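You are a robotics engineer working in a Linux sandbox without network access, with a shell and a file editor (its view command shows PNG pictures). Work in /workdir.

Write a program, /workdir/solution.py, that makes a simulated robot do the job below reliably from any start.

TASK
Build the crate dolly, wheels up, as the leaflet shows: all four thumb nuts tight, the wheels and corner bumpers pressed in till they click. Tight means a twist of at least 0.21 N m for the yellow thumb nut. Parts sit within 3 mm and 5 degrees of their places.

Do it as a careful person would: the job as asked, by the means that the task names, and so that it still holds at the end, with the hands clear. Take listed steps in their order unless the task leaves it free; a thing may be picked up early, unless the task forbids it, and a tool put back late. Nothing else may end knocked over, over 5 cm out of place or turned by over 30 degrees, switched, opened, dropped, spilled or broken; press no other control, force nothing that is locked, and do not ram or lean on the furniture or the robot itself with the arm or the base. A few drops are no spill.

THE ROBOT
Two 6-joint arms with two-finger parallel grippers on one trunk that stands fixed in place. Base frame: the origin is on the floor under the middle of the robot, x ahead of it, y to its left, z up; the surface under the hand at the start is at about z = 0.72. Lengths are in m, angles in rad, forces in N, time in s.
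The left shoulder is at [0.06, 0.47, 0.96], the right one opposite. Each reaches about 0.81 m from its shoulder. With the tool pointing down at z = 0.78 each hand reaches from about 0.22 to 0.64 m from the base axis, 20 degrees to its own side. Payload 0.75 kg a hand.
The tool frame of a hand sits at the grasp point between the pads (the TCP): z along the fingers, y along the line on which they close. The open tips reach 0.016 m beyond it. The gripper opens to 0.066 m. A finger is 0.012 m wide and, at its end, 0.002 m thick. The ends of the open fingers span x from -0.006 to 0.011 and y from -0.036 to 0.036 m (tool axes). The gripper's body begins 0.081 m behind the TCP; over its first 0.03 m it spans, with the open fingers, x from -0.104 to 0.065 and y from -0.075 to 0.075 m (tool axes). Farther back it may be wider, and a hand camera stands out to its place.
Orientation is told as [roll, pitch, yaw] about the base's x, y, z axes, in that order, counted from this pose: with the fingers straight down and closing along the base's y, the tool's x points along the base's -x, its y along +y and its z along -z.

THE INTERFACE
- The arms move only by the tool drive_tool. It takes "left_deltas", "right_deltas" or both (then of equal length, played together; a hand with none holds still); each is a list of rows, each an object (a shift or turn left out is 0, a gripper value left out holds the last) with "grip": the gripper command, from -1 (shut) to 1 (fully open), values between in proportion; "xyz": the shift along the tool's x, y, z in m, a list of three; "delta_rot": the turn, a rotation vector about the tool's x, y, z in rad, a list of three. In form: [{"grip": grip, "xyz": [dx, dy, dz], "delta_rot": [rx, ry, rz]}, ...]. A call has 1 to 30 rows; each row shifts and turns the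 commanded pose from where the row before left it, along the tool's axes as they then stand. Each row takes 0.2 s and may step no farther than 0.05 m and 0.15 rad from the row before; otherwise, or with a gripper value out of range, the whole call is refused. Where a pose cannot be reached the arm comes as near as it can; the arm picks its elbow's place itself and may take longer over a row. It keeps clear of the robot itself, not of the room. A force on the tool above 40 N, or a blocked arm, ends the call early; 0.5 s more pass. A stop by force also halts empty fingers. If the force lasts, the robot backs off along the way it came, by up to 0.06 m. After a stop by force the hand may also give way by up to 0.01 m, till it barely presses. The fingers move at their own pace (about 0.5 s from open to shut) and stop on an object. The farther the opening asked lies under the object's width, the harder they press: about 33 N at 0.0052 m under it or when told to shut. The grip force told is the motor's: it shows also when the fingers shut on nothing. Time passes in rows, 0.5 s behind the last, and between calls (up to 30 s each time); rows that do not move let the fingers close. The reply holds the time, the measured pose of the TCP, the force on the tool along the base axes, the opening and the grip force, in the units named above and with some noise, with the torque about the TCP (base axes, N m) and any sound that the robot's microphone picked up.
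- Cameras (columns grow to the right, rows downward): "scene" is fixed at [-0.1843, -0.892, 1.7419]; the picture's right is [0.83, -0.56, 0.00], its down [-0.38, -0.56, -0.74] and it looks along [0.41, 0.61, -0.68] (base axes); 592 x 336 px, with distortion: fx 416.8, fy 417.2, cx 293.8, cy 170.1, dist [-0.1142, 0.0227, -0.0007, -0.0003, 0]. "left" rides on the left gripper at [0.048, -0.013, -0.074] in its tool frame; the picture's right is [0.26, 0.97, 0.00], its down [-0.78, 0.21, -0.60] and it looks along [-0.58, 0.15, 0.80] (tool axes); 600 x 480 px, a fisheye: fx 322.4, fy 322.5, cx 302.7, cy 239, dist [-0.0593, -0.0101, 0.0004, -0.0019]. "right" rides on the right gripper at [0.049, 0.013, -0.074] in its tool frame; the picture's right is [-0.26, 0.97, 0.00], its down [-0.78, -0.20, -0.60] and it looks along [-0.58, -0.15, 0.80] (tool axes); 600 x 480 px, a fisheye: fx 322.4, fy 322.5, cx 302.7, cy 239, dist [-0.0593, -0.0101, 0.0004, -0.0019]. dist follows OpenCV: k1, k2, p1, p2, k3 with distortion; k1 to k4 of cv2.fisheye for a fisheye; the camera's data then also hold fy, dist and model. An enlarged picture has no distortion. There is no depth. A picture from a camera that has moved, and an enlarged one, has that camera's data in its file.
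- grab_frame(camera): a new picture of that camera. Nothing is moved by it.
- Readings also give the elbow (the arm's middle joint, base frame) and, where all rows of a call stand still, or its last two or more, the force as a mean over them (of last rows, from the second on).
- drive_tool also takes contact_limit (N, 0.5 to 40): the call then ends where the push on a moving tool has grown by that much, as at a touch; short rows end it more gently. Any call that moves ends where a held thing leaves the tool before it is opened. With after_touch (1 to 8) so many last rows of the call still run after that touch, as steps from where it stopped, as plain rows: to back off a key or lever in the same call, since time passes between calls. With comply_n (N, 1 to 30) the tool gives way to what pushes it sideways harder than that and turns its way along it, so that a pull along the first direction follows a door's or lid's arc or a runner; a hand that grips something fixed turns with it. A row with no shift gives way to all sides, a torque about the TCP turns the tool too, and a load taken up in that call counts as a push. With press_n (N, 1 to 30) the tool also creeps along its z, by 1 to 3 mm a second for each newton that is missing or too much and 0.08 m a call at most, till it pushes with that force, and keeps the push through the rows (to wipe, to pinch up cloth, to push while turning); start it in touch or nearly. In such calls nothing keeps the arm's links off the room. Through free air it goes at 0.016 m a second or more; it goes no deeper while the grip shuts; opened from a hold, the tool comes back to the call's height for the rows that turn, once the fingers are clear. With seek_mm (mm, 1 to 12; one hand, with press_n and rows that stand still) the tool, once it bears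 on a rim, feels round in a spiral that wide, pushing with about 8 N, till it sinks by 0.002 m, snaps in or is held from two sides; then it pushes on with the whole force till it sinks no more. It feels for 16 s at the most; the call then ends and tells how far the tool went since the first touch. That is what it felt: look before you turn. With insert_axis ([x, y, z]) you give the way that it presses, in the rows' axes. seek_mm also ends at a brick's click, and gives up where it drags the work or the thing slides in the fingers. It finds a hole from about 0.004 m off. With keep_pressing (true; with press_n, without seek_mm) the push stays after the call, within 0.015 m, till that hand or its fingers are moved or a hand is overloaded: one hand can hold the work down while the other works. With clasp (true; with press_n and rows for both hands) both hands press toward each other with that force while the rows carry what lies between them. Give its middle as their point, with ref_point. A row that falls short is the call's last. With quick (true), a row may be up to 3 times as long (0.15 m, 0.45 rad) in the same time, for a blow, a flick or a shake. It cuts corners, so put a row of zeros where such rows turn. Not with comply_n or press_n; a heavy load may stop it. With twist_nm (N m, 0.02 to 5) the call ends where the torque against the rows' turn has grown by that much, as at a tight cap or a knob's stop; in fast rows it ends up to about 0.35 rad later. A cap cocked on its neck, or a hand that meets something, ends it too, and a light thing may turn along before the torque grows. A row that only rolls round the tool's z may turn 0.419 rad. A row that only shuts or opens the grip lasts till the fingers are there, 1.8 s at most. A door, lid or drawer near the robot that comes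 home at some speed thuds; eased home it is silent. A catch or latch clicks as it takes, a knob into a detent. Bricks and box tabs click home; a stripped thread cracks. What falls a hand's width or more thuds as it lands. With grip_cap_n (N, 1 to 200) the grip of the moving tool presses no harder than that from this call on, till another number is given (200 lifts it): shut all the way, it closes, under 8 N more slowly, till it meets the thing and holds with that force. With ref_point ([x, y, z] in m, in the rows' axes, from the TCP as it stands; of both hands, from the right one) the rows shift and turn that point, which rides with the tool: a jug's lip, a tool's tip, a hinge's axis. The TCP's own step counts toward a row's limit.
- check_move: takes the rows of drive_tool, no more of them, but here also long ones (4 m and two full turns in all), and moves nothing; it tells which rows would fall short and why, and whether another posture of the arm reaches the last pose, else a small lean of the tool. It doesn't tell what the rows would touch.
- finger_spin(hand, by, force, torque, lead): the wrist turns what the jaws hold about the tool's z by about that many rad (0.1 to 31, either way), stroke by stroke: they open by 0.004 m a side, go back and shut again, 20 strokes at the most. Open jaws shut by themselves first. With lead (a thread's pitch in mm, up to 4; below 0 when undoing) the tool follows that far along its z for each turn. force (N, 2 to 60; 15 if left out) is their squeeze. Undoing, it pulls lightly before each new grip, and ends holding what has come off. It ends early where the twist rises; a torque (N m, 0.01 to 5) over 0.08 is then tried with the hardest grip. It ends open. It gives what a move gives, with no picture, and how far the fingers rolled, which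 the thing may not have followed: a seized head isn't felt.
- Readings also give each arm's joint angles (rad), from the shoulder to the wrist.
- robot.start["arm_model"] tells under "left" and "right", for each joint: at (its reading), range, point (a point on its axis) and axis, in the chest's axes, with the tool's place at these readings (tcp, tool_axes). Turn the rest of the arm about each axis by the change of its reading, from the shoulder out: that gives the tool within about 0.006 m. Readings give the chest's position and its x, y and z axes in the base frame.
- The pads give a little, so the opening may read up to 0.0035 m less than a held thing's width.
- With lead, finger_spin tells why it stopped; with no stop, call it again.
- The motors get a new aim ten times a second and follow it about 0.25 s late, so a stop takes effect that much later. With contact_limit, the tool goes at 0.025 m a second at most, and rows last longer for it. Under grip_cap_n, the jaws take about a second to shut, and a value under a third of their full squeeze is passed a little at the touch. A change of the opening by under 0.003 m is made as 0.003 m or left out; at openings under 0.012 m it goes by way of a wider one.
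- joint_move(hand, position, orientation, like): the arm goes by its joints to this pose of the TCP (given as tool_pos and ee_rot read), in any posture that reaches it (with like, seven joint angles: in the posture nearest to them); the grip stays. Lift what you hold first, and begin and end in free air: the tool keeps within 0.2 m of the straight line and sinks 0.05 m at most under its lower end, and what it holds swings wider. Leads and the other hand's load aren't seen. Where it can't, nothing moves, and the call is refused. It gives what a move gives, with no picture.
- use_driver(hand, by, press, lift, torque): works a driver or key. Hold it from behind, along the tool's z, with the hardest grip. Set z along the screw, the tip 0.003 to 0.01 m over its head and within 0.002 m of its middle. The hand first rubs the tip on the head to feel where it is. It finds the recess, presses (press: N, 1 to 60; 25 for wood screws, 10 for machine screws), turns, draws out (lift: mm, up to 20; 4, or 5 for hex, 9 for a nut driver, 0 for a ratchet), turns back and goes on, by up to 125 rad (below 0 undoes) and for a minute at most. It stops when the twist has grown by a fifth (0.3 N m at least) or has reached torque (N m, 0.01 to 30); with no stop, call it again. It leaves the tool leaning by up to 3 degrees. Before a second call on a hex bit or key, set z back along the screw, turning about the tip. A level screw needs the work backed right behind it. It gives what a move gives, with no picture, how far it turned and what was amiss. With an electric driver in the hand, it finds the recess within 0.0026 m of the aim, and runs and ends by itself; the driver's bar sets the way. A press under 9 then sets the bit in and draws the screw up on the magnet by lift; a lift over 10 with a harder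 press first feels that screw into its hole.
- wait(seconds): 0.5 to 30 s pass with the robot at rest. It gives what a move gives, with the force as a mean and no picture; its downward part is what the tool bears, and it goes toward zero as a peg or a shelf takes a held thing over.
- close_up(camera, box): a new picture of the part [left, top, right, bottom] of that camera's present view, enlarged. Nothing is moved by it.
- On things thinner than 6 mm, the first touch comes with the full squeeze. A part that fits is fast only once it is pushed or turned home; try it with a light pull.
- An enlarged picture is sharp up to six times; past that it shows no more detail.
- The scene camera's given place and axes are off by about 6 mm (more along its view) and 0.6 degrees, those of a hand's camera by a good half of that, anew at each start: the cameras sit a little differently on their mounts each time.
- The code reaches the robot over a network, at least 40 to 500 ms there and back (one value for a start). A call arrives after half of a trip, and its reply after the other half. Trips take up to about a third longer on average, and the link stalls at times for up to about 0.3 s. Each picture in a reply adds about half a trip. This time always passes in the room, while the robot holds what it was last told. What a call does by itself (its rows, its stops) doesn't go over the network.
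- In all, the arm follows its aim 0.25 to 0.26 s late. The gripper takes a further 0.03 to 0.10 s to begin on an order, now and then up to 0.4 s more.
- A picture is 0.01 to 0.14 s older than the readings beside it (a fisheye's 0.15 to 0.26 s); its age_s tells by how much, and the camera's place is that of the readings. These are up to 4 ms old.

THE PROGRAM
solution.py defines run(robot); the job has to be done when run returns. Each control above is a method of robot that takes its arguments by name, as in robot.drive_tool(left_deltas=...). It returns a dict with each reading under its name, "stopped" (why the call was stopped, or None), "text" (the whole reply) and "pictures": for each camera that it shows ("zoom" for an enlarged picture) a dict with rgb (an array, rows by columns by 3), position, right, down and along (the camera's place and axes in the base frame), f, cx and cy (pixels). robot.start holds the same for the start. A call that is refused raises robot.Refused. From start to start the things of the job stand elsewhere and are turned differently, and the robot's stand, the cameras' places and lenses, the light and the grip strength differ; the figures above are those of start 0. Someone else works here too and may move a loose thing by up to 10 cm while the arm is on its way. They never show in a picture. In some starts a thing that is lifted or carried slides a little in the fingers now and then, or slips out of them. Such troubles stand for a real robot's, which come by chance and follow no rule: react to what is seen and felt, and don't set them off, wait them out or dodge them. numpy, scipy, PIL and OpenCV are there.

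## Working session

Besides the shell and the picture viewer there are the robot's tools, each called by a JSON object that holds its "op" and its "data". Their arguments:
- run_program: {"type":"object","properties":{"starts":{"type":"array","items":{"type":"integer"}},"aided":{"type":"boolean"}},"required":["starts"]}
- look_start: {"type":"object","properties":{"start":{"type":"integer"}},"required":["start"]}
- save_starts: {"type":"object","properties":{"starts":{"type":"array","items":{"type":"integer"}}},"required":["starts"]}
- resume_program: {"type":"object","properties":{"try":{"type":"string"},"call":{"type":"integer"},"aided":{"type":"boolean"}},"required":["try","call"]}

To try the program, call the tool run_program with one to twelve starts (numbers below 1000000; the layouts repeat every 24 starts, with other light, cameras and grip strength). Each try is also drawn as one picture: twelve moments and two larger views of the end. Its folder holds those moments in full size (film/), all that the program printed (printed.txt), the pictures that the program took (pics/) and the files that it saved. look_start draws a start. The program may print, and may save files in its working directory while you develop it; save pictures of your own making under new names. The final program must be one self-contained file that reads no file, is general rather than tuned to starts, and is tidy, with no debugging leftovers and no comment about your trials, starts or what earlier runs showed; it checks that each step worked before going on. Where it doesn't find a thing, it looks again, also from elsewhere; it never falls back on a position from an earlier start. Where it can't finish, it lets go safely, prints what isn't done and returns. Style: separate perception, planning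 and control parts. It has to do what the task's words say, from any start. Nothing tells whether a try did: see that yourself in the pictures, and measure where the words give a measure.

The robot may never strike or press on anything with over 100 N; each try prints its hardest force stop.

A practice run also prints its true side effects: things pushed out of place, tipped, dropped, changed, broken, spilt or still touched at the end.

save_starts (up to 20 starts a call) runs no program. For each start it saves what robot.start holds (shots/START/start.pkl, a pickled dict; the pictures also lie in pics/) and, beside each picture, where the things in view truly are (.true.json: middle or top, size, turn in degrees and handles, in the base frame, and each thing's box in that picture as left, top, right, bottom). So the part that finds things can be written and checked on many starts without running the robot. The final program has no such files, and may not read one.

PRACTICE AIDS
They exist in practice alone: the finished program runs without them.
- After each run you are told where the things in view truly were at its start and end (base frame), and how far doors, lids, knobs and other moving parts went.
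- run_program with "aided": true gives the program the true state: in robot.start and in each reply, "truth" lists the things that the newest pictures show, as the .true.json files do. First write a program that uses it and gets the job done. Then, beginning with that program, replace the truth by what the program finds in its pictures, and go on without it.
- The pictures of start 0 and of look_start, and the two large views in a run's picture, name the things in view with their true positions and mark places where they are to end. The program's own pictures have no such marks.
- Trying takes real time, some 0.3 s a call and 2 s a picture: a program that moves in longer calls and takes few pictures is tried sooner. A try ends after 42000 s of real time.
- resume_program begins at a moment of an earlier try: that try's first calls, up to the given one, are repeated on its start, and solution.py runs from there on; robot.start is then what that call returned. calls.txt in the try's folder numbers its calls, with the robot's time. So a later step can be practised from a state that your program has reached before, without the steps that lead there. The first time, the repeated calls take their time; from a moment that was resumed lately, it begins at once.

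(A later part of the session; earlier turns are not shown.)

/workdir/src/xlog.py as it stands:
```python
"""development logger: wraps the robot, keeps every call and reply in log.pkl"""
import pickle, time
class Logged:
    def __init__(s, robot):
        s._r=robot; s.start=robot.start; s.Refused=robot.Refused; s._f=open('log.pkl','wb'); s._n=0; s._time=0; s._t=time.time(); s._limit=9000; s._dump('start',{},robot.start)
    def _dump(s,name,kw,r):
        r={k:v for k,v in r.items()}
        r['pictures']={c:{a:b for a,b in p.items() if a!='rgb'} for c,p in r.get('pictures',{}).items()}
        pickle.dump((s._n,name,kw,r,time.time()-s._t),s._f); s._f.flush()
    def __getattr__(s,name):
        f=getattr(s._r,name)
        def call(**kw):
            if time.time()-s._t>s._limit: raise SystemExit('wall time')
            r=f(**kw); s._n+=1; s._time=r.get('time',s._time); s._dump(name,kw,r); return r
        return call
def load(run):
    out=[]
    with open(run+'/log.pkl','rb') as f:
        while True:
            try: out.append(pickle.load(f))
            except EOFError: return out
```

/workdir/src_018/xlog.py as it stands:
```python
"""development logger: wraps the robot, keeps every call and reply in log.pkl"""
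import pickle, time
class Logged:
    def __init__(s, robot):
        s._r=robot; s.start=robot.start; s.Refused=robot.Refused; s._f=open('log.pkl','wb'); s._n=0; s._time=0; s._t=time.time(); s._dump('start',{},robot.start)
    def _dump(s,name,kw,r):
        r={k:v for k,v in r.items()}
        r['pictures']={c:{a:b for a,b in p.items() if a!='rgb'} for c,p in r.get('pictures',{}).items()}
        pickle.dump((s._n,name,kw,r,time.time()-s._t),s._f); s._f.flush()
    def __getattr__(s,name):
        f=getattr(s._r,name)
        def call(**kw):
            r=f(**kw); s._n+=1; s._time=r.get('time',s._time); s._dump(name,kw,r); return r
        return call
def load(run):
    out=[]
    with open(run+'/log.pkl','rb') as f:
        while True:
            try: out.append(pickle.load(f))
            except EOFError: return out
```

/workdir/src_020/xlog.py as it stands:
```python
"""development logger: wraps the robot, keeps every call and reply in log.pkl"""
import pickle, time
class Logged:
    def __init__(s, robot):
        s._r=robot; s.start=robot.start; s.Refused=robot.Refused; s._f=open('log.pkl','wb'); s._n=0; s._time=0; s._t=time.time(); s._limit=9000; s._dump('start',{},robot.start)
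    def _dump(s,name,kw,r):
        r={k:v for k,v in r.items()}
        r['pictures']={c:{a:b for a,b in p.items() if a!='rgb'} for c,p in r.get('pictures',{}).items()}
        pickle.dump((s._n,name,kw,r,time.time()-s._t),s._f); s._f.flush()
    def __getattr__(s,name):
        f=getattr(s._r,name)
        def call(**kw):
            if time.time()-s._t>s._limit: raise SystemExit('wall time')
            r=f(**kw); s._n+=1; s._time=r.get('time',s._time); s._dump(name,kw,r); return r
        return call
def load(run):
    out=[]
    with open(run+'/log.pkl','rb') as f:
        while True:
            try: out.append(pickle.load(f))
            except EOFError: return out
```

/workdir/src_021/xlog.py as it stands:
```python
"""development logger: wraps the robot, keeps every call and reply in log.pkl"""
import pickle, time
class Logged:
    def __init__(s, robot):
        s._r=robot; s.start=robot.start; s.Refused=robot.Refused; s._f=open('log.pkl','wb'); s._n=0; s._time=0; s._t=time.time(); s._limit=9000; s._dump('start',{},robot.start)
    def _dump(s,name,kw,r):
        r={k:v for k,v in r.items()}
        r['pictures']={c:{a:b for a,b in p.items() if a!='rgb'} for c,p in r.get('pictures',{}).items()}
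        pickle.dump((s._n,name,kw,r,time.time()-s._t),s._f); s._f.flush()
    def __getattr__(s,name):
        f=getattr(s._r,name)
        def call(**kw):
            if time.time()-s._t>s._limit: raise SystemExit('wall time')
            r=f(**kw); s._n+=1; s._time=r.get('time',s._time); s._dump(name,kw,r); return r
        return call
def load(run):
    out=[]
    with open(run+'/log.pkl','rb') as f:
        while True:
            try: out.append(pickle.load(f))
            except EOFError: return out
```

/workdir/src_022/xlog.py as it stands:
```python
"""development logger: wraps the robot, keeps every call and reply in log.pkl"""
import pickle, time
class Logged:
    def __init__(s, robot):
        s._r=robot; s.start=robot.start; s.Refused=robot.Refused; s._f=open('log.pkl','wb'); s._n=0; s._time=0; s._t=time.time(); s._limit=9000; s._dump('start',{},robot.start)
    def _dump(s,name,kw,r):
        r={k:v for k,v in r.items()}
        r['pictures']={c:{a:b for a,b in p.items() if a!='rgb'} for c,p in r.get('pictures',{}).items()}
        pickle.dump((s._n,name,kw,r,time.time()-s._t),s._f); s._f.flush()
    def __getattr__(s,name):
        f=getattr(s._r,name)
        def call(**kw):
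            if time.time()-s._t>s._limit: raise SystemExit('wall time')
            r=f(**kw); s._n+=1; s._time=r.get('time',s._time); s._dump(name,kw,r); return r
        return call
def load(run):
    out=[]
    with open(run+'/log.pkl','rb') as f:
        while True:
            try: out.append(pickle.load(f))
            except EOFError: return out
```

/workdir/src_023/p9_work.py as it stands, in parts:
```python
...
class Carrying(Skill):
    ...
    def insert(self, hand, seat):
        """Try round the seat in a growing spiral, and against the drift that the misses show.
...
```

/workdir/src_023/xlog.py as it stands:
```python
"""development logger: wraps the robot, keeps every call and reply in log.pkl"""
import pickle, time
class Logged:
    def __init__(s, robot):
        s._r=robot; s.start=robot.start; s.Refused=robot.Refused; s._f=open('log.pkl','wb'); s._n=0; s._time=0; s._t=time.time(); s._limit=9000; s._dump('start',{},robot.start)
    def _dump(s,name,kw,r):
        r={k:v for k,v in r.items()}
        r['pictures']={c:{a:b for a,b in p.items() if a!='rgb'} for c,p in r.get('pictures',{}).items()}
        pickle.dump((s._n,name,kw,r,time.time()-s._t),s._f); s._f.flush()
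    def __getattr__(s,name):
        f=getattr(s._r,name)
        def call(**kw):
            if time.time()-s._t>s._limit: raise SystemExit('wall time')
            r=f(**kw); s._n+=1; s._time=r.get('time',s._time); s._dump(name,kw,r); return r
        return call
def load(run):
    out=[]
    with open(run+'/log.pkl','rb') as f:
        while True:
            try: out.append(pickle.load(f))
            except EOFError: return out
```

{"op": "run_program", "data": {"starts": [72,73,74,75,76,77,78,79,80,81,82,83]}}

```text
start 72: the program ran to its end; ended at 2479 s after 1408 calls; force stops 0; side effects: none; picture: runs/023_start72/film.png
truly, at the start (base frame, m): dolly brace middle [0.307, 0.142, 0.74], turned -90.0 degrees; dolly brace middle [0.307, -0.202, 0.74], turned -90.0 degrees; wheel fork middle [0.416, 0.228, 0.747], turned -90.0 degrees; wheel fork middle [0.543, 0.228, 0.747], turned -90.0 degrees; wheel fork middle [0.415, -0.288, 0.747], turned -90.0 degrees; wheel fork middle [0.542, -0.288, 0.747], turned -90.0 degrees; yellow thumb nut middle [0.249, 0.135, 0.728], turned 79.0 degrees; dolly wheel middle [0.541, 0.473, 0.739], turned 72.0 degrees; corner bumper middle [0.436, 0.355, 0.736], turned -78.0 degrees; yellow thumb nut middle [0.456, 0.426, 0.728], turned 94.0 degrees; dolly wheel middle [0.61, 0.34, 0.745], turned -20.0 degrees; corner bumper middle [0.547, 0.363, 0.736], turned -90.0 degrees; yellow thumb nut middle [0.377, -0.355, 0.734], turned -90.0 degrees; dolly wheel middle [0.457, -0.358, 0.751], turned -90.0 degrees; corner bumper middle [0.395, -0.44, 0.736], turned 124.0 degrees; yellow thumb nut middle [0.295, -0.425, 0.734], turned 108.0 degrees
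truly, at the end (base frame, m): dolly brace middle [0.469, -0.005, 0.748], turned -89.0 degrees; dolly brace middle [0.336, -0.008, 0.752], turned -89.0 degrees; wheel fork middle [0.467, 0.101, 0.773], turned -179.0 degrees; wheel fork middle [0.472, -0.112, 0.773], turned 1.0 degrees; wheel fork middle [0.34, -0.114, 0.777], turned 1.0 degrees; corner bumper middle [0.5, 0.238, 0.736], turned -11.0 degrees; corner bumper middle [0.59, 0.186, 0.736], turned 61.0 degrees; yellow thumb nut middle [0.338, -0.08, 0.767], turned 27.0 degrees; dolly wheel middle [0.473, -0.14, 0.786], turned 1.0 degrees; corner bumper middle [0.484, -0.299, 0.736], turned -71.0 degrees; yellow thumb nut middle [0.47, -0.077, 0.763], turned -109.0 degrees; dolly wheel middle [0.341, -0.142, 0.79], turned -179.0 degrees; corner bumper middle [0.559, -0.194, 0.736], turned 135.0 degrees; barcode reader middle [0.34, 0.59, 0.742], turned -30.0 degrees; left full carton flap middle [0.534, -0.755, 1.122], turned to 243.0 degrees (shut 0.0, open 190.0); strawberry wafer pack middle [0.52, 0.735, 0.731], turned -86.0 degrees
truly, parts that move: left full carton flap turns from 0 (shut) to 190 (open) degrees: 243 at the start, 243 to 243 on the way, 243 at the end
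Not done: far left bumper, far right bumper, near left bumper, near right bumper
stopped early

start 73: the program ran to its end; ended at 2848 s after 1638 calls; force stops 0; side effects: none; picture: runs/023_start73/film.png
truly, at the start (base frame, m): dolly brace middle [0.307, 0.092, 0.74], turned -90.0 degrees; dolly brace middle [0.307, -0.252, 0.74], turned -90.0 degrees; wheel fork middle [0.416, 0.178, 0.747], turned -90.0 degrees; wheel fork middle [0.543, 0.178, 0.747], turned -90.0 degrees; wheel fork middle [0.415, -0.338, 0.747], turned -90.0 degrees; wheel fork middle [0.542, -0.338, 0.747], turned -90.0 degrees; yellow thumb nut middle [0.401, 0.243, 0.734], turned 26.0 degrees; dolly wheel middle [0.57, 0.423, 0.739], turned 91.0 degrees; corner bumper middle [0.337, 0.352, 0.734], turned -52.0 degrees; yellow thumb nut middle [0.318, 0.298, 0.734], turned 89.0 degrees; dolly wheel middle [0.606, 0.255, 0.745], turned -88.0 degrees; corner bumper middle [0.547, 0.313, 0.736], turned -90.0 degrees; yellow thumb nut middle [0.377, -0.405, 0.734], turned -90.0 degrees; dolly wheel middle [0.457, -0.408, 0.751], turned -90.0 degrees; corner bumper middle [0.603, -0.524, 0.73], turned -42.0 degrees; yellow thumb nut middle [0.545, -0.529, 0.728], turned 175.0 degrees
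truly, at the end (base frame, m): dolly brace middle [0.437, -0.082, 0.748], turned 94.0 degrees; dolly brace middle [0.307, -0.09, 0.753], turned -86.0 degrees; wheel fork middle [0.432, 0.024, 0.774], turned -176.0 degrees; wheel fork middle [0.3, 0.016, 0.778], turned -176.0 degrees; wheel fork middle [0.315, -0.197, 0.778], turned 4.0 degrees; wheel fork middle [0.447, -0.187, 0.773], turned 4.0 degrees; yellow thumb nut middle [0.433, -0.01, 0.763], turned -65.0 degrees; dolly wheel middle [0.299, 0.045, 0.791], turned -176.0 degrees; corner bumper middle [0.494, 0.151, 0.736], turned -36.0 degrees; yellow thumb nut middle [0.302, -0.019, 0.768], turned -4.0 degrees; dolly wheel middle [0.431, 0.053, 0.787], turned -176.0 degrees; corner bumper middle [0.547, 0.083, 0.736], turned -167.0 degrees; yellow thumb nut middle [0.312, -0.162, 0.768], turned 167.0 degrees; dolly wheel middle [0.449, -0.215, 0.786], turned -176.0 degrees; corner bumper middle [0.515, -0.306, 0.736], turned 110.0 degrees; yellow thumb nut middle [0.443, -0.153, 0.763], turned 163.0 degrees
Not done: far left bumper, far right bumper, near left bumper, near right bumper
stopped early

start 74: the program ran to its end; ended at 2563 s after 1356 calls; force stops 0; side effects: none; picture: runs/023_start74/film.png
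truly, at the start (base frame, m): dolly brace middle [0.307, 0.142, 0.74], turned -90.0 degrees; dolly brace middle [0.307, -0.202, 0.74], turned -90.0 degrees; wheel fork middle [0.399, 0.306, 0.747], turned 176.0 degrees; wheel fork middle [0.543, 0.228, 0.747], turned -90.0 degrees; wheel fork middle [0.415, -0.288, 0.747], turned -90.0 degrees; wheel fork middle [0.542, -0.288, 0.747], turned -90.0 degrees; yellow thumb nut middle [0.471, 0.346, 0.734], turned 111.0 degrees; dolly wheel middle [0.487, 0.439, 0.739], turned -55.0 degrees; corner bumper middle [0.295, 0.389, 0.736], turned 38.0 degrees; yellow thumb nut middle [0.452, 0.28, 0.734], turned -10.0 degrees; dolly wheel middle [0.547, 0.298, 0.751], turned -90.0 degrees; corner bumper middle [0.547, 0.363, 0.736], turned -90.0 degrees; yellow thumb nut middle [0.377, -0.355, 0.734], turned -90.0 degrees; dolly wheel middle [0.457, -0.358, 0.751], turned -90.0 degrees; corner bumper middle [0.457, -0.485, 0.73], turned -59.0 degrees; yellow thumb nut middle [0.377, -0.42, 0.734], turned -90.0 degrees
truly, at the end (base frame, m): dolly brace middle [0.466, -0.003, 0.748], turned -88.0 degrees; dolly brace middle [0.335, -0.007, 0.752], turned -88.0 degrees; wheel fork middle [0.464, 0.102, 0.773], turned -178.0 degrees; wheel fork middle [0.33, 0.099, 0.777], turned -178.0 degrees; wheel fork middle [0.471, -0.11, 0.773], turned 2.0 degrees; wheel fork middle [0.339, -0.115, 0.777], turned 2.0 degrees; yellow thumb nut middle [0.332, 0.064, 0.767], turned -10.0 degrees; dolly wheel middle [0.33, 0.127, 0.79], turned -178.0 degrees; corner bumper middle [0.547, 0.18, 0.736], turned -76.0 degrees; yellow thumb nut middle [0.464, 0.069, 0.763], turned -155.0 degrees; dolly wheel middle [0.463, 0.131, 0.786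], turned -178.0 degrees; corner bumper middle [0.504, 0.228, 0.736], turned 88.0 degrees; yellow thumb nut middle [0.337, -0.08, 0.767], turned -94.0 degrees; dolly wheel middle [0.472, -0.139, 0.786], turned 1.0 degrees; corner bumper middle [0.59, -0.195, 0.736], turned -118.0 degrees; yellow thumb nut middle [0.469, -0.075, 0.763], turned 12.0 degrees
Not done: far left bumper, far right bumper, near left bumper, near right bumper
stopped early

start 75: the program ran to its end; ended at 2463 s after 1400 calls; force stops 0; side effects: none; picture: runs/023_start75/film.png
truly, at the start (base frame, m): dolly brace middle [0.357, 0.192, 0.74], turned -90.0 degrees; dolly brace middle [0.357, -0.152, 0.74], turned -90.0 degrees; wheel fork middle [0.465, 0.32, 0.747], turned 17.0 degrees; wheel fork middle [0.592, 0.278, 0.747], turned -90.0 degrees; wheel fork middle [0.465, -0.238, 0.747], turned -90.0 degrees; wheel fork middle [0.632, -0.248, 0.747], turned -80.0 degrees; yellow thumb nut middle [0.548, 0.519, 0.728], turned 76.0 degrees; dolly wheel middle [0.464, 0.417, 0.745], turned 83.0 degrees; corner bumper middle [0.467, 0.499, 0.73], turned -68.0 degrees; yellow thumb nut middle [0.523, 0.428, 0.734], turned 78.0 degrees; dolly wheel middle [0.595, 0.358, 0.745], turned 167.0 degrees; corner bumper middle [0.597, 0.413, 0.736], turned -90.0 degrees; yellow thumb nut middle [0.427, -0.305, 0.734], turned -90.0 degrees; dolly wheel middle [0.507, -0.308, 0.751], turned -90.0 degrees; corner bumper middle [0.413, -0.392, 0.736], turned -114.0 degrees; yellow thumb nut middle [0.671, -0.387, 0.731], turned -89.0 degrees
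truly, at the end (base frame, m): dolly brace middle [0.464, 0.008, 0.746], turned -90.0 degrees; dolly brace middle [0.595, 0.006, 0.746], turned -90.0 degrees; wheel fork middle [0.596, 0.114, 0.771], turned 180.0 degrees; wheel fork middle [0.464, 0.114, 0.771], turned 180.0 degrees; wheel fork middle [0.464, -0.099, 0.771], turned 0.0 degrees; wheel fork middle [0.595, -0.1, 0.771], turned 0.0 degrees; yellow thumb nut middle [0.596, 0.079, 0.761], turned 146.0 degrees; dolly wheel middle [0.465, 0.143, 0.784], turned -180.0 degrees; corner bumper middle [0.642, 0.194, 0.753], turned 66.0 degrees; yellow thumb nut middle [0.464, 0.079, 0.761], turned 107.0 degrees; dolly wheel middle [0.596, 0.142, 0.784], turned 180.0 degrees; yellow thumb nut middle [0.595, -0.065, 0.761], turned -137.0 degrees; dolly wheel middle [0.596, -0.128, 0.784], turned 0.0 degrees; corner bumper middle [0.462, -0.252, 0.744], turned 46.0 degrees; yellow thumb nut middle [0.463, -0.065, 0.761], turned -122.0 degrees; dolly wheel middle [0.463, -0.127, 0.784], turned 180.0 degrees
Not done: far right bumper, near left bumper, near right bumper
stopped early

start 76: the program ran to its end; ended at 2216 s after 1388 calls; force stops 0; side effects: none; picture: runs/023_start76/film.png
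truly, at the start (base frame, m): dolly brace middle [0.307, 0.192, 0.74], turned -90.0 degrees; dolly brace middle [0.307, -0.152, 0.74], turned -90.0 degrees; wheel fork middle [0.424, 0.295, 0.747], turned 12.0 degrees; wheel fork middle [0.542, 0.278, 0.747], turned -90.0 degrees; wheel fork middle [0.415, -0.238, 0.747], turned -90.0 degrees; wheel fork middle [0.542, -0.238, 0.747], turned -90.0 degrees; yellow thumb nut middle [0.333, 0.521, 0.728], turned 113.0 degrees; dolly wheel middle [0.282, 0.436, 0.745], turned 131.0 degrees; corner bumper middle [0.503, 0.506, 0.73], turned 13.0 degrees; yellow thumb nut middle [0.354, 0.45, 0.728], turned 78.0 degrees; dolly wheel middle [0.505, 0.391, 0.745], turned 116.0 degrees; corner bumper middle [0.607, 0.405, 0.736], turned -158.0 degrees; yellow thumb nut middle [0.377, -0.305, 0.734], turned -90.0 degrees; dolly wheel middle [0.429, -0.304, 0.745], turned -79.0 degrees; corner bumper middle [0.436, -0.421, 0.73], turned 65.0 degrees; yellow thumb nut middle [0.515, -0.337, 0.734], turned 171.0 degrees
truly, at the end (base frame, m): dolly brace middle [0.328, 0.017, 0.752], turned -87.0 degrees; dolly brace middle [0.461, 0.023, 0.748], turned -87.0 degrees; wheel fork middle [0.456, 0.13, 0.773], turned -177.0 degrees; wheel fork middle [0.324, 0.123, 0.777], turned -177.0 degrees; wheel fork middle [0.335, -0.091, 0.777], turned 3.0 degrees; wheel fork middle [0.468, -0.082, 0.773], turned 3.0 degrees; yellow thumb nut middle [0.326, 0.088, 0.767], turned 83.0 degrees; dolly wheel middle [0.455, 0.158, 0.786], turned -177.0 degrees; corner bumper middle [0.414, 0.294, 0.744], turned -90.0 degrees; yellow thumb nut middle [0.457, 0.096, 0.763], turned -74.0 degrees; dolly wheel middle [0.322, 0.152, 0.79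], turned -177.0 degrees; corner bumper middle [0.497, 0.213, 0.753], turned 14.0 degrees; yellow thumb nut middle [0.465, -0.048, 0.763], turned 44.0 degrees; dolly wheel middle [0.337, -0.119, 0.79], turned -177.0 degrees; corner bumper middle [0.586, -0.14, 0.736], turned -163.0 degrees; yellow thumb nut middle [0.334, -0.056, 0.767], turned -68.0 degrees
Not done: far right bumper, near left bumper, near right bumper
stopped early

start 77: the program ran to its end; ended at 3316 s after 1789 calls; force stops 0; side effects: none; picture: runs/023_start77/film.png
truly, at the start (base frame, m): dolly brace middle [0.407, 0.192, 0.74], turned -90.0 degrees; dolly brace middle [0.407, -0.152, 0.74], turned -90.0 degrees; wheel fork middle [0.516, 0.278, 0.747], turned -90.0 degrees; wheel fork middle [0.643, 0.278, 0.747], turned -90.0 degrees; wheel fork middle [0.515, -0.238, 0.747], turned -90.0 degrees; wheel fork middle [0.642, -0.238, 0.747], turned -90.0 degrees; yellow thumb nut middle [0.388, 0.487, 0.728], turned -164.0 degrees; dolly wheel middle [0.486, 0.464, 0.739], turned 5.0 degrees; corner bumper middle [0.5, 0.408, 0.736], turned -1.0 degrees; yellow thumb nut middle [0.634, 0.494, 0.728], turned 96.0 degrees; dolly wheel middle [0.691, 0.34, 0.745], turned 10.0 degrees; corner bumper middle [0.674, 0.414, 0.736], turned -180.0 degrees; yellow thumb nut middle [0.499, -0.313, 0.734], turned -145.0 degrees; dolly wheel middle [0.557, -0.308, 0.751], turned -90.0 degrees; corner bumper middle [0.729, -0.433, 0.73], turned 81.0 degrees; yellow thumb nut middle [0.391, -0.382, 0.734], turned -8.0 degrees
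truly, at the end (base frame, m): dolly brace middle [0.518, 0.018, 0.746], turned -90.0 degrees; dolly brace middle [0.65, 0.019, 0.746], turned 90.0 degrees; wheel fork middle [0.65, 0.125, 0.771], turned -180.0 degrees; wheel fork middle [0.518, 0.125, 0.771], turned -180.0 degrees; wheel fork middle [0.65, -0.088, 0.771], turned 0.0 degrees; wheel fork middle [0.519, -0.088, 0.771], turned 0.0 degrees; yellow thumb nut middle [0.517, 0.09, 0.761], turned 39.0 degrees; dolly wheel middle [0.518, 0.153, 0.784], turned 180.0 degrees; corner bumper middle [0.695, 0.206, 0.753], turned -95.0 degrees; yellow thumb nut middle [0.649, 0.091, 0.761], turned 65.0 degrees; dolly wheel middle [0.65, 0.153, 0.784], turned -180.0 degrees; corner bumper middle [0.47, 0.247, 0.736], turned -162.0 degrees; yellow thumb nut middle [0.518, -0.054, 0.761], turned 124.0 degrees; dolly wheel middle [0.651, -0.116, 0.784], turned -180.0 degrees; corner bumper middle [0.472, -0.169, 0.753], turned -132.0 degrees; yellow thumb nut middle [0.65, -0.053, 0.761], turned 88.0 degrees
Not done: near left bumper
stopped early

start 78: the program ran to its end; ended at 2418 s after 1451 calls; force stops 1, the hardest at 40 N; side effects: none; picture: runs/023_start78/film.png
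truly, at the start (base frame, m): dolly brace middle [0.357, 0.042, 0.74], turned -90.0 degrees; dolly brace middle [0.357, -0.302, 0.74], turned -90.0 degrees; wheel fork middle [0.465, 0.128, 0.747], turned -90.0 degrees; wheel fork middle [0.592, 0.128, 0.747], turned -90.0 degrees; wheel fork middle [0.475, -0.401, 0.747], turned 88.0 degrees; wheel fork middle [0.592, -0.388, 0.747], turned -90.0 degrees; yellow thumb nut middle [0.369, 0.256, 0.734], turned 127.0 degrees; dolly wheel middle [0.437, 0.307, 0.739], turned 94.0 degrees; corner bumper middle [0.535, 0.343, 0.73], turned -173.0 degrees; yellow thumb nut middle [0.301, 0.106, 0.728], turned -121.0 degrees; dolly wheel middle [0.597, 0.198, 0.751], turned -90.0 degrees; corner bumper middle [0.62, 0.267, 0.736], turned -64.0 degrees; yellow thumb nut middle [0.427, -0.455, 0.734], turned -90.0 degrees; dolly wheel middle [0.507, -0.458, 0.751], turned -90.0 degrees; corner bumper middle [0.651, -0.532, 0.736], turned 112.0 degrees; yellow thumb nut middle [0.515, -0.579, 0.728], turned -114.0 degrees
truly, at the end (base frame, m): dolly brace middle [0.343, -0.134, 0.753], turned -92.0 degrees; dolly brace middle [0.476, -0.138, 0.748], turned -92.0 degrees; wheel fork middle [0.348, -0.027, 0.778], turned 178.0 degrees; wheel fork middle [0.479, -0.032, 0.773], turned 178.0 degrees; wheel fork middle [0.341, -0.241, 0.778], turned -1.0 degrees; wheel fork middle [0.473, -0.244, 0.773], turned -2.0 degrees; yellow thumb nut middle [0.478, -0.066, 0.763], turned 18.0 degrees; dolly wheel middle [0.349, 0.001, 0.791], turned 178.0 degrees; corner bumper middle [0.532, 0.086, 0.736], turned -25.0 degrees; yellow thumb nut middle [0.346, -0.062, 0.768], turned 5.0 degrees; dolly wheel middle [0.481, -0.004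, 0.786], turned 178.0 degrees; corner bumper middle [0.6, 0.089, 0.736], turned 90.0 degrees; yellow thumb nut middle [0.473, -0.21, 0.763], turned -99.0 degrees; dolly wheel middle [0.473, -0.272, 0.786], turned -2.0 degrees; corner bumper middle [0.544, -0.394, 0.736], turned -130.0 degrees; yellow thumb nut middle [0.341, -0.206, 0.768], turned -73.0 degrees
Not done: far left bumper, far right bumper, near left bumper, near right bumper
stopped early

start 79: the program ran to its end; ended at 2297 s after 1332 calls; force stops 0; side effects: none; picture: runs/023_start79/film.png
truly, at the start (base frame, m): dolly brace middle [0.357, 0.192, 0.74], turned -90.0 degrees; dolly brace middle [0.357, -0.152, 0.74], turned -90.0 degrees; wheel fork middle [0.478, 0.486, 0.741], turned -87.0 degrees; wheel fork middle [0.636, 0.258, 0.747], turned -90.0 degrees; wheel fork middle [0.47, -0.222, 0.747], turned -104.0 degrees; wheel fork middle [0.592, -0.238, 0.747], turned -90.0 degrees; yellow thumb nut middle [0.293, 0.08, 0.728], turned 54.0 degrees; dolly wheel middle [0.434, 0.364, 0.745], turned -110.0 degrees; corner bumper middle [0.451, 0.286, 0.736], turned -113.0 degrees; yellow thumb nut middle [0.296, 0.211, 0.728], turned 114.0 degrees; dolly wheel middle [0.597, 0.348, 0.751], turned -90.0 degrees; corner bumper middle [0.664, 0.332, 0.736], turned 86.0 degrees; yellow thumb nut middle [0.427, -0.305, 0.734], turned -90.0 degrees; dolly wheel middle [0.507, -0.308, 0.751], turned -90.0 degrees; corner bumper middle [0.336, -0.375, 0.736], turned 3.0 degrees; yellow thumb nut middle [0.416, -0.395, 0.734], turned 46.0 degrees
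truly, at the end (base frame, m): dolly brace middle [0.359, -0.034, 0.753], turned -89.0 degrees; dolly brace middle [0.491, -0.03, 0.748], turned -89.0 degrees; wheel fork middle [0.49, 0.076, 0.773], turned -179.0 degrees; wheel fork middle [0.358, 0.073, 0.778], turned -178.0 degrees; wheel fork middle [0.495, -0.137, 0.773], turned 1.0 degrees; wheel fork middle [0.363, -0.14, 0.778], turned 1.0 degrees; yellow thumb nut middle [0.358, 0.038, 0.768], turned 110.0 degrees; dolly wheel middle [0.358, 0.101, 0.791], turned -178.0 degrees; corner bumper middle [0.531, 0.2, 0.736], turned -36.0 degrees; yellow thumb nut middle [0.49, 0.041, 0.763], turned 38.0 degrees; dolly wheel middle [0.49, 0.105, 0.786], turned 1.0 degrees; corner bumper middle [0.665, 0.334, 0.736], turned 86.0 degrees; yellow thumb nut middle [0.361, -0.106, 0.768], turned 152.0 degrees; dolly wheel middle [0.496, -0.165, 0.786], turned 1.0 degrees; corner bumper middle [0.34, -0.375, 0.736], turned 3.0 degrees; yellow thumb nut middle [0.493, -0.103, 0.763], turned -62.0 degrees
Not done: far left bumper, far right bumper, near left bumper, near right bumper
stopped early

start 80: the program ran to its end; ended at 2511 s after 1564 calls; force stops 0; side effects: none; picture: runs/023_start80/film.png
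truly, at the start (base frame, m): dolly brace middle [0.357, 0.092, 0.74], turned -90.0 degrees; dolly brace middle [0.357, -0.252, 0.74], turned -90.0 degrees; wheel fork middle [0.466, 0.178, 0.747], turned -90.0 degrees; wheel fork middle [0.604, 0.18, 0.747], turned 81.0 degrees; wheel fork middle [0.465, -0.338, 0.747], turned -90.0 degrees; wheel fork middle [0.601, -0.339, 0.747], turned 84.0 degrees; yellow thumb nut middle [0.646, 0.397, 0.728], turned -13.0 degrees; dolly wheel middle [0.51, 0.305, 0.745], turned -168.0 degrees; corner bumper middle [0.574, 0.412, 0.73], turned 60.0 degrees; yellow thumb nut middle [0.403, 0.305, 0.734], turned -116.0 degrees; dolly wheel middle [0.656, 0.273, 0.745], turned 71.0 degrees; corner bumper middle [0.597, 0.313, 0.736], turned -90.0 degrees; yellow thumb nut middle [0.427, -0.405, 0.734], turned -90.0 degrees; dolly wheel middle [0.507, -0.408, 0.751], turned -90.0 degrees; corner bumper middle [0.539, -0.507, 0.735], turned 172.0 degrees; yellow thumb nut middle [0.336, -0.508, 0.731], turned 143.0 degrees
truly, at the end (base frame, m): dolly brace middle [0.467, -0.137, 0.748], turned -92.0 degrees; dolly brace middle [0.335, -0.133, 0.754], turned 88.0 degrees; wheel fork middle [0.34, -0.027, 0.779], turned 178.0 degrees; wheel fork middle [0.472, -0.032, 0.773], turned 178.0 degrees; wheel fork middle [0.465, -0.244, 0.773], turned -2.0 degrees; wheel fork middle [0.332, -0.239, 0.779], turned -2.0 degrees; yellow thumb nut middle [0.47, -0.066, 0.763], turned 2.0 degrees; dolly wheel middle [0.473, -0.004, 0.786], turned 178.0 degrees; yellow thumb nut middle [0.338, -0.062, 0.769], turned 130.0 degrees; dolly wheel middle [0.341, 0.002, 0.792], turned 178.0 degrees; corner bumper middle [0.555, 0.134,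 0.736], turned -150.0 degrees; yellow thumb nut middle [0.465, -0.21, 0.763], turned 11.0 degrees; corner bumper middle [0.554, -0.323, 0.736], turned -50.0 degrees; yellow thumb nut middle [0.333, -0.205, 0.769], turned 175.0 degrees; dolly wheel middle [0.332, -0.268, 0.792], turned 178.0 degrees; corner bumper middle [0.599, -0.299, 0.736], turned -32.0 degrees
Not done: far left bumper, far right bumper, near left bumper, near right bumper
stopped early

start 81: the program ran to its end; ended at 2097 s after 1329 calls; force stops 0; side effects: none; picture: runs/023_start81/film.png
truly, at the start (base frame, m): dolly brace middle [0.307, 0.142, 0.74], turned -90.0 degrees; dolly brace middle [0.307, -0.202, 0.74], turned -90.0 degrees; wheel fork middle [0.416, 0.228, 0.747], turned -90.0 degrees; wheel fork middle [0.543, 0.228, 0.747], turned -90.0 degrees; wheel fork middle [0.439, -0.271, 0.747], turned 84.0 degrees; wheel fork middle [0.557, -0.275, 0.747], turned 77.0 degrees; yellow thumb nut middle [0.368, 0.352, 0.734], turned -64.0 degrees; dolly wheel middle [0.403, 0.434, 0.739], turned 92.0 degrees; corner bumper middle [0.251, 0.202, 0.73], turned 154.0 degrees; yellow thumb nut middle [0.273, 0.431, 0.728], turned -73.0 degrees; dolly wheel middle [0.504, 0.29, 0.745], turned 20.0 degrees; yellow thumb nut middle [0.373, -0.336, 0.734], turned 96.0 degrees; dolly wheel middle [0.457, -0.358, 0.751], turned -90.0 degrees; corner bumper middle [0.323, -0.482, 0.73], turned 171.0 degrees; yellow thumb nut middle [0.584, -0.412, 0.734], turned -97.0 degrees; dolly wheel middle [0.547, -0.358, 0.751], turned -90.0 degrees
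truly, at the end (base frame, m): dolly brace middle [0.451, -0.02, 0.748], turned -89.0 degrees; dolly brace middle [0.318, -0.023, 0.752], turned -89.0 degrees; wheel fork middle [0.318, 0.084, 0.777], turned -179.0 degrees; wheel fork middle [0.45, 0.086, 0.773], turned -179.0 degrees; wheel fork middle [0.454, -0.128, 0.773], turned 1.0 degrees; wheel fork middle [0.321, -0.129, 0.777], turned 1.0 degrees; yellow thumb nut middle [0.318, 0.049, 0.767], turned 38.0 degrees; dolly wheel middle [0.318, 0.112, 0.79], turned -179.0 degrees; corner bumper middle [0.251, 0.202, 0.73], turned 154.0 degrees; yellow thumb nut middle [0.45, 0.051, 0.763], turned 115.0 degrees; dolly wheel middle [0.45, 0.114, 0.786], turned -179.0 degrees; corner bumper middle [0.591, 0.187, 0.736], turned -111.0 degrees; yellow thumb nut middle [0.452, -0.093, 0.763], turned -167.0 degrees; dolly wheel middle [0.322, -0.157, 0.79], turned 1.0 degrees; yellow thumb nut middle [0.32, -0.095, 0.767], turned -98.0 degrees; dolly wheel middle [0.455, -0.156, 0.786], turned 1.0 degrees
Not done: far left bumper, far right bumper, near left bumper, near right bumper
stopped early

start 82: the program ran to its end; ended at 3260 s after 1587 calls; force stops 0; side effects: none; picture: runs/023_start82/film.png
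truly, at the start (base frame, m): dolly brace middle [0.407, 0.042, 0.74], turned -90.0 degrees; dolly brace middle [0.407, -0.302, 0.74], turned -90.0 degrees; wheel fork middle [0.587, 0.384, 0.741], turned 9.0 degrees; wheel fork middle [0.642, 0.128, 0.747], turned -90.0 degrees; wheel fork middle [0.515, -0.388, 0.747], turned -90.0 degrees; wheel fork middle [0.648, -0.389, 0.747], turned 63.0 degrees; yellow thumb nut middle [0.386, 0.259, 0.734], turned 166.0 degrees; dolly wheel middle [0.531, 0.139, 0.745], turned -83.0 degrees; corner bumper middle [0.443, 0.336, 0.73], turned 55.0 degrees; yellow thumb nut middle [0.502, 0.212, 0.734], turned 102.0 degrees; dolly wheel middle [0.647, 0.198, 0.751], turned -90.0 degrees; corner bumper middle [0.647, 0.263, 0.736], turned -90.0 degrees; yellow thumb nut middle [0.36, -0.379, 0.728], turned -175.0 degrees; dolly wheel middle [0.557, -0.458, 0.751], turned -90.0 degrees; corner bumper middle [0.638, -0.583, 0.73], turned 179.0 degrees; yellow thumb nut middle [0.725, -0.579, 0.728], turned -12.0 degrees
truly, at the end (base frame, m): dolly brace middle [0.65, -0.127, 0.746], turned -90.0 degrees; dolly brace middle [0.517, -0.127, 0.746], turned 90.0 degrees; wheel fork middle [0.517, -0.022, 0.771], turned -180.0 degrees; wheel fork middle [0.649, -0.021, 0.771], turned -180.0 degrees; wheel fork middle [0.65, -0.233, 0.771], turned 0.0 degrees; wheel fork middle [0.518, -0.234, 0.771], turned 0.0 degrees; yellow thumb nut middle [0.649, -0.055, 0.761], turned 174.0 degrees; dolly wheel middle [0.649, 0.007, 0.784], turned 0.0 degrees; corner bumper middle [0.694, 0.06, 0.753], turned 173.0 degrees; yellow thumb nut middle [0.517, -0.056, 0.761], turned 55.0 degrees; dolly wheel middle [0.517, 0.007, 0.784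], turned -180.0 degrees; corner bumper middle [0.47, 0.059, 0.753], turned -48.0 degrees; yellow thumb nut middle [0.649, -0.199, 0.761], turned 4.0 degrees; dolly wheel middle [0.649, -0.261, 0.784], turned 0.0 degrees; corner bumper middle [0.472, -0.315, 0.753], turned 91.0 degrees; yellow thumb nut middle [0.517, -0.2, 0.761], turned -70.0 degrees
The dolly is built.

start 83: the program ran to its end; ended at 2246 s after 1487 calls; force stops 0; side effects: none; picture: runs/023_start83/film.png
truly, at the start (base frame, m): dolly brace middle [0.307, 0.142, 0.74], turned -90.0 degrees; dolly brace middle [0.307, -0.202, 0.74], turned -90.0 degrees; wheel fork middle [0.416, 0.228, 0.747], turned -90.0 degrees; wheel fork middle [0.543, 0.228, 0.747], turned -90.0 degrees; wheel fork middle [0.409, -0.306, 0.747], turned 92.0 degrees; wheel fork middle [0.542, -0.288, 0.747], turned -90.0 degrees; yellow thumb nut middle [0.292, 0.359, 0.734], turned -82.0 degrees; dolly wheel middle [0.405, 0.299, 0.745], turned -161.0 degrees; corner bumper middle [0.46, 0.404, 0.734], turned 79.0 degrees; yellow thumb nut middle [0.319, 0.437, 0.728], turned -122.0 degrees; dolly wheel middle [0.547, 0.298, 0.751], turned -90.0 degrees; corner bumper middle [0.568, 0.362, 0.736], turned -150.0 degrees; yellow thumb nut middle [0.377, -0.355, 0.734], turned -90.0 degrees; dolly wheel middle [0.457, -0.358, 0.751], turned -90.0 degrees; corner bumper middle [0.414, -0.436, 0.736], turned -15.0 degrees; yellow thumb nut middle [0.603, -0.428, 0.734], turned -16.0 degrees
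truly, at the end (base frame, m): dolly brace middle [0.513, -0.029, 0.749], turned -110.0 degrees; dolly brace middle [0.389, 0.017, 0.753], turned -110.0 degrees; wheel fork middle [0.427, 0.116, 0.777], turned 160.0 degrees; wheel fork middle [0.552, 0.071, 0.773], turned 160.0 degrees; wheel fork middle [0.353, -0.084, 0.779], turned -20.0 degrees; wheel fork middle [0.478, -0.129, 0.775], turned -20.0 degrees; yellow thumb nut middle [0.539, 0.039, 0.763], turned 117.0 degrees; dolly wheel middle [0.437, 0.143, 0.79], turned 161.0 degrees; corner bumper middle [0.622, 0.131, 0.752], turned -36.0 degrees; yellow thumb nut middle [0.415, 0.084, 0.767], turned -75.0 degrees; dolly wheel middle [0.562, 0.097, 0.786], turned -20.0 degrees; corner bumper middle [0.412, 0.208, 0.759], turned -158.0 degrees; yellow thumb nut middle [0.489, -0.096, 0.765], turned -7.0 degrees; dolly wheel middle [0.468, -0.155, 0.788], turned -20.0 degrees; corner bumper middle [0.492, -0.22, 0.756], turned 127.0 degrees; yellow thumb nut middle [0.365, -0.051, 0.769], turned 128.0 degrees
Not done: near right bumper
stopped early
```

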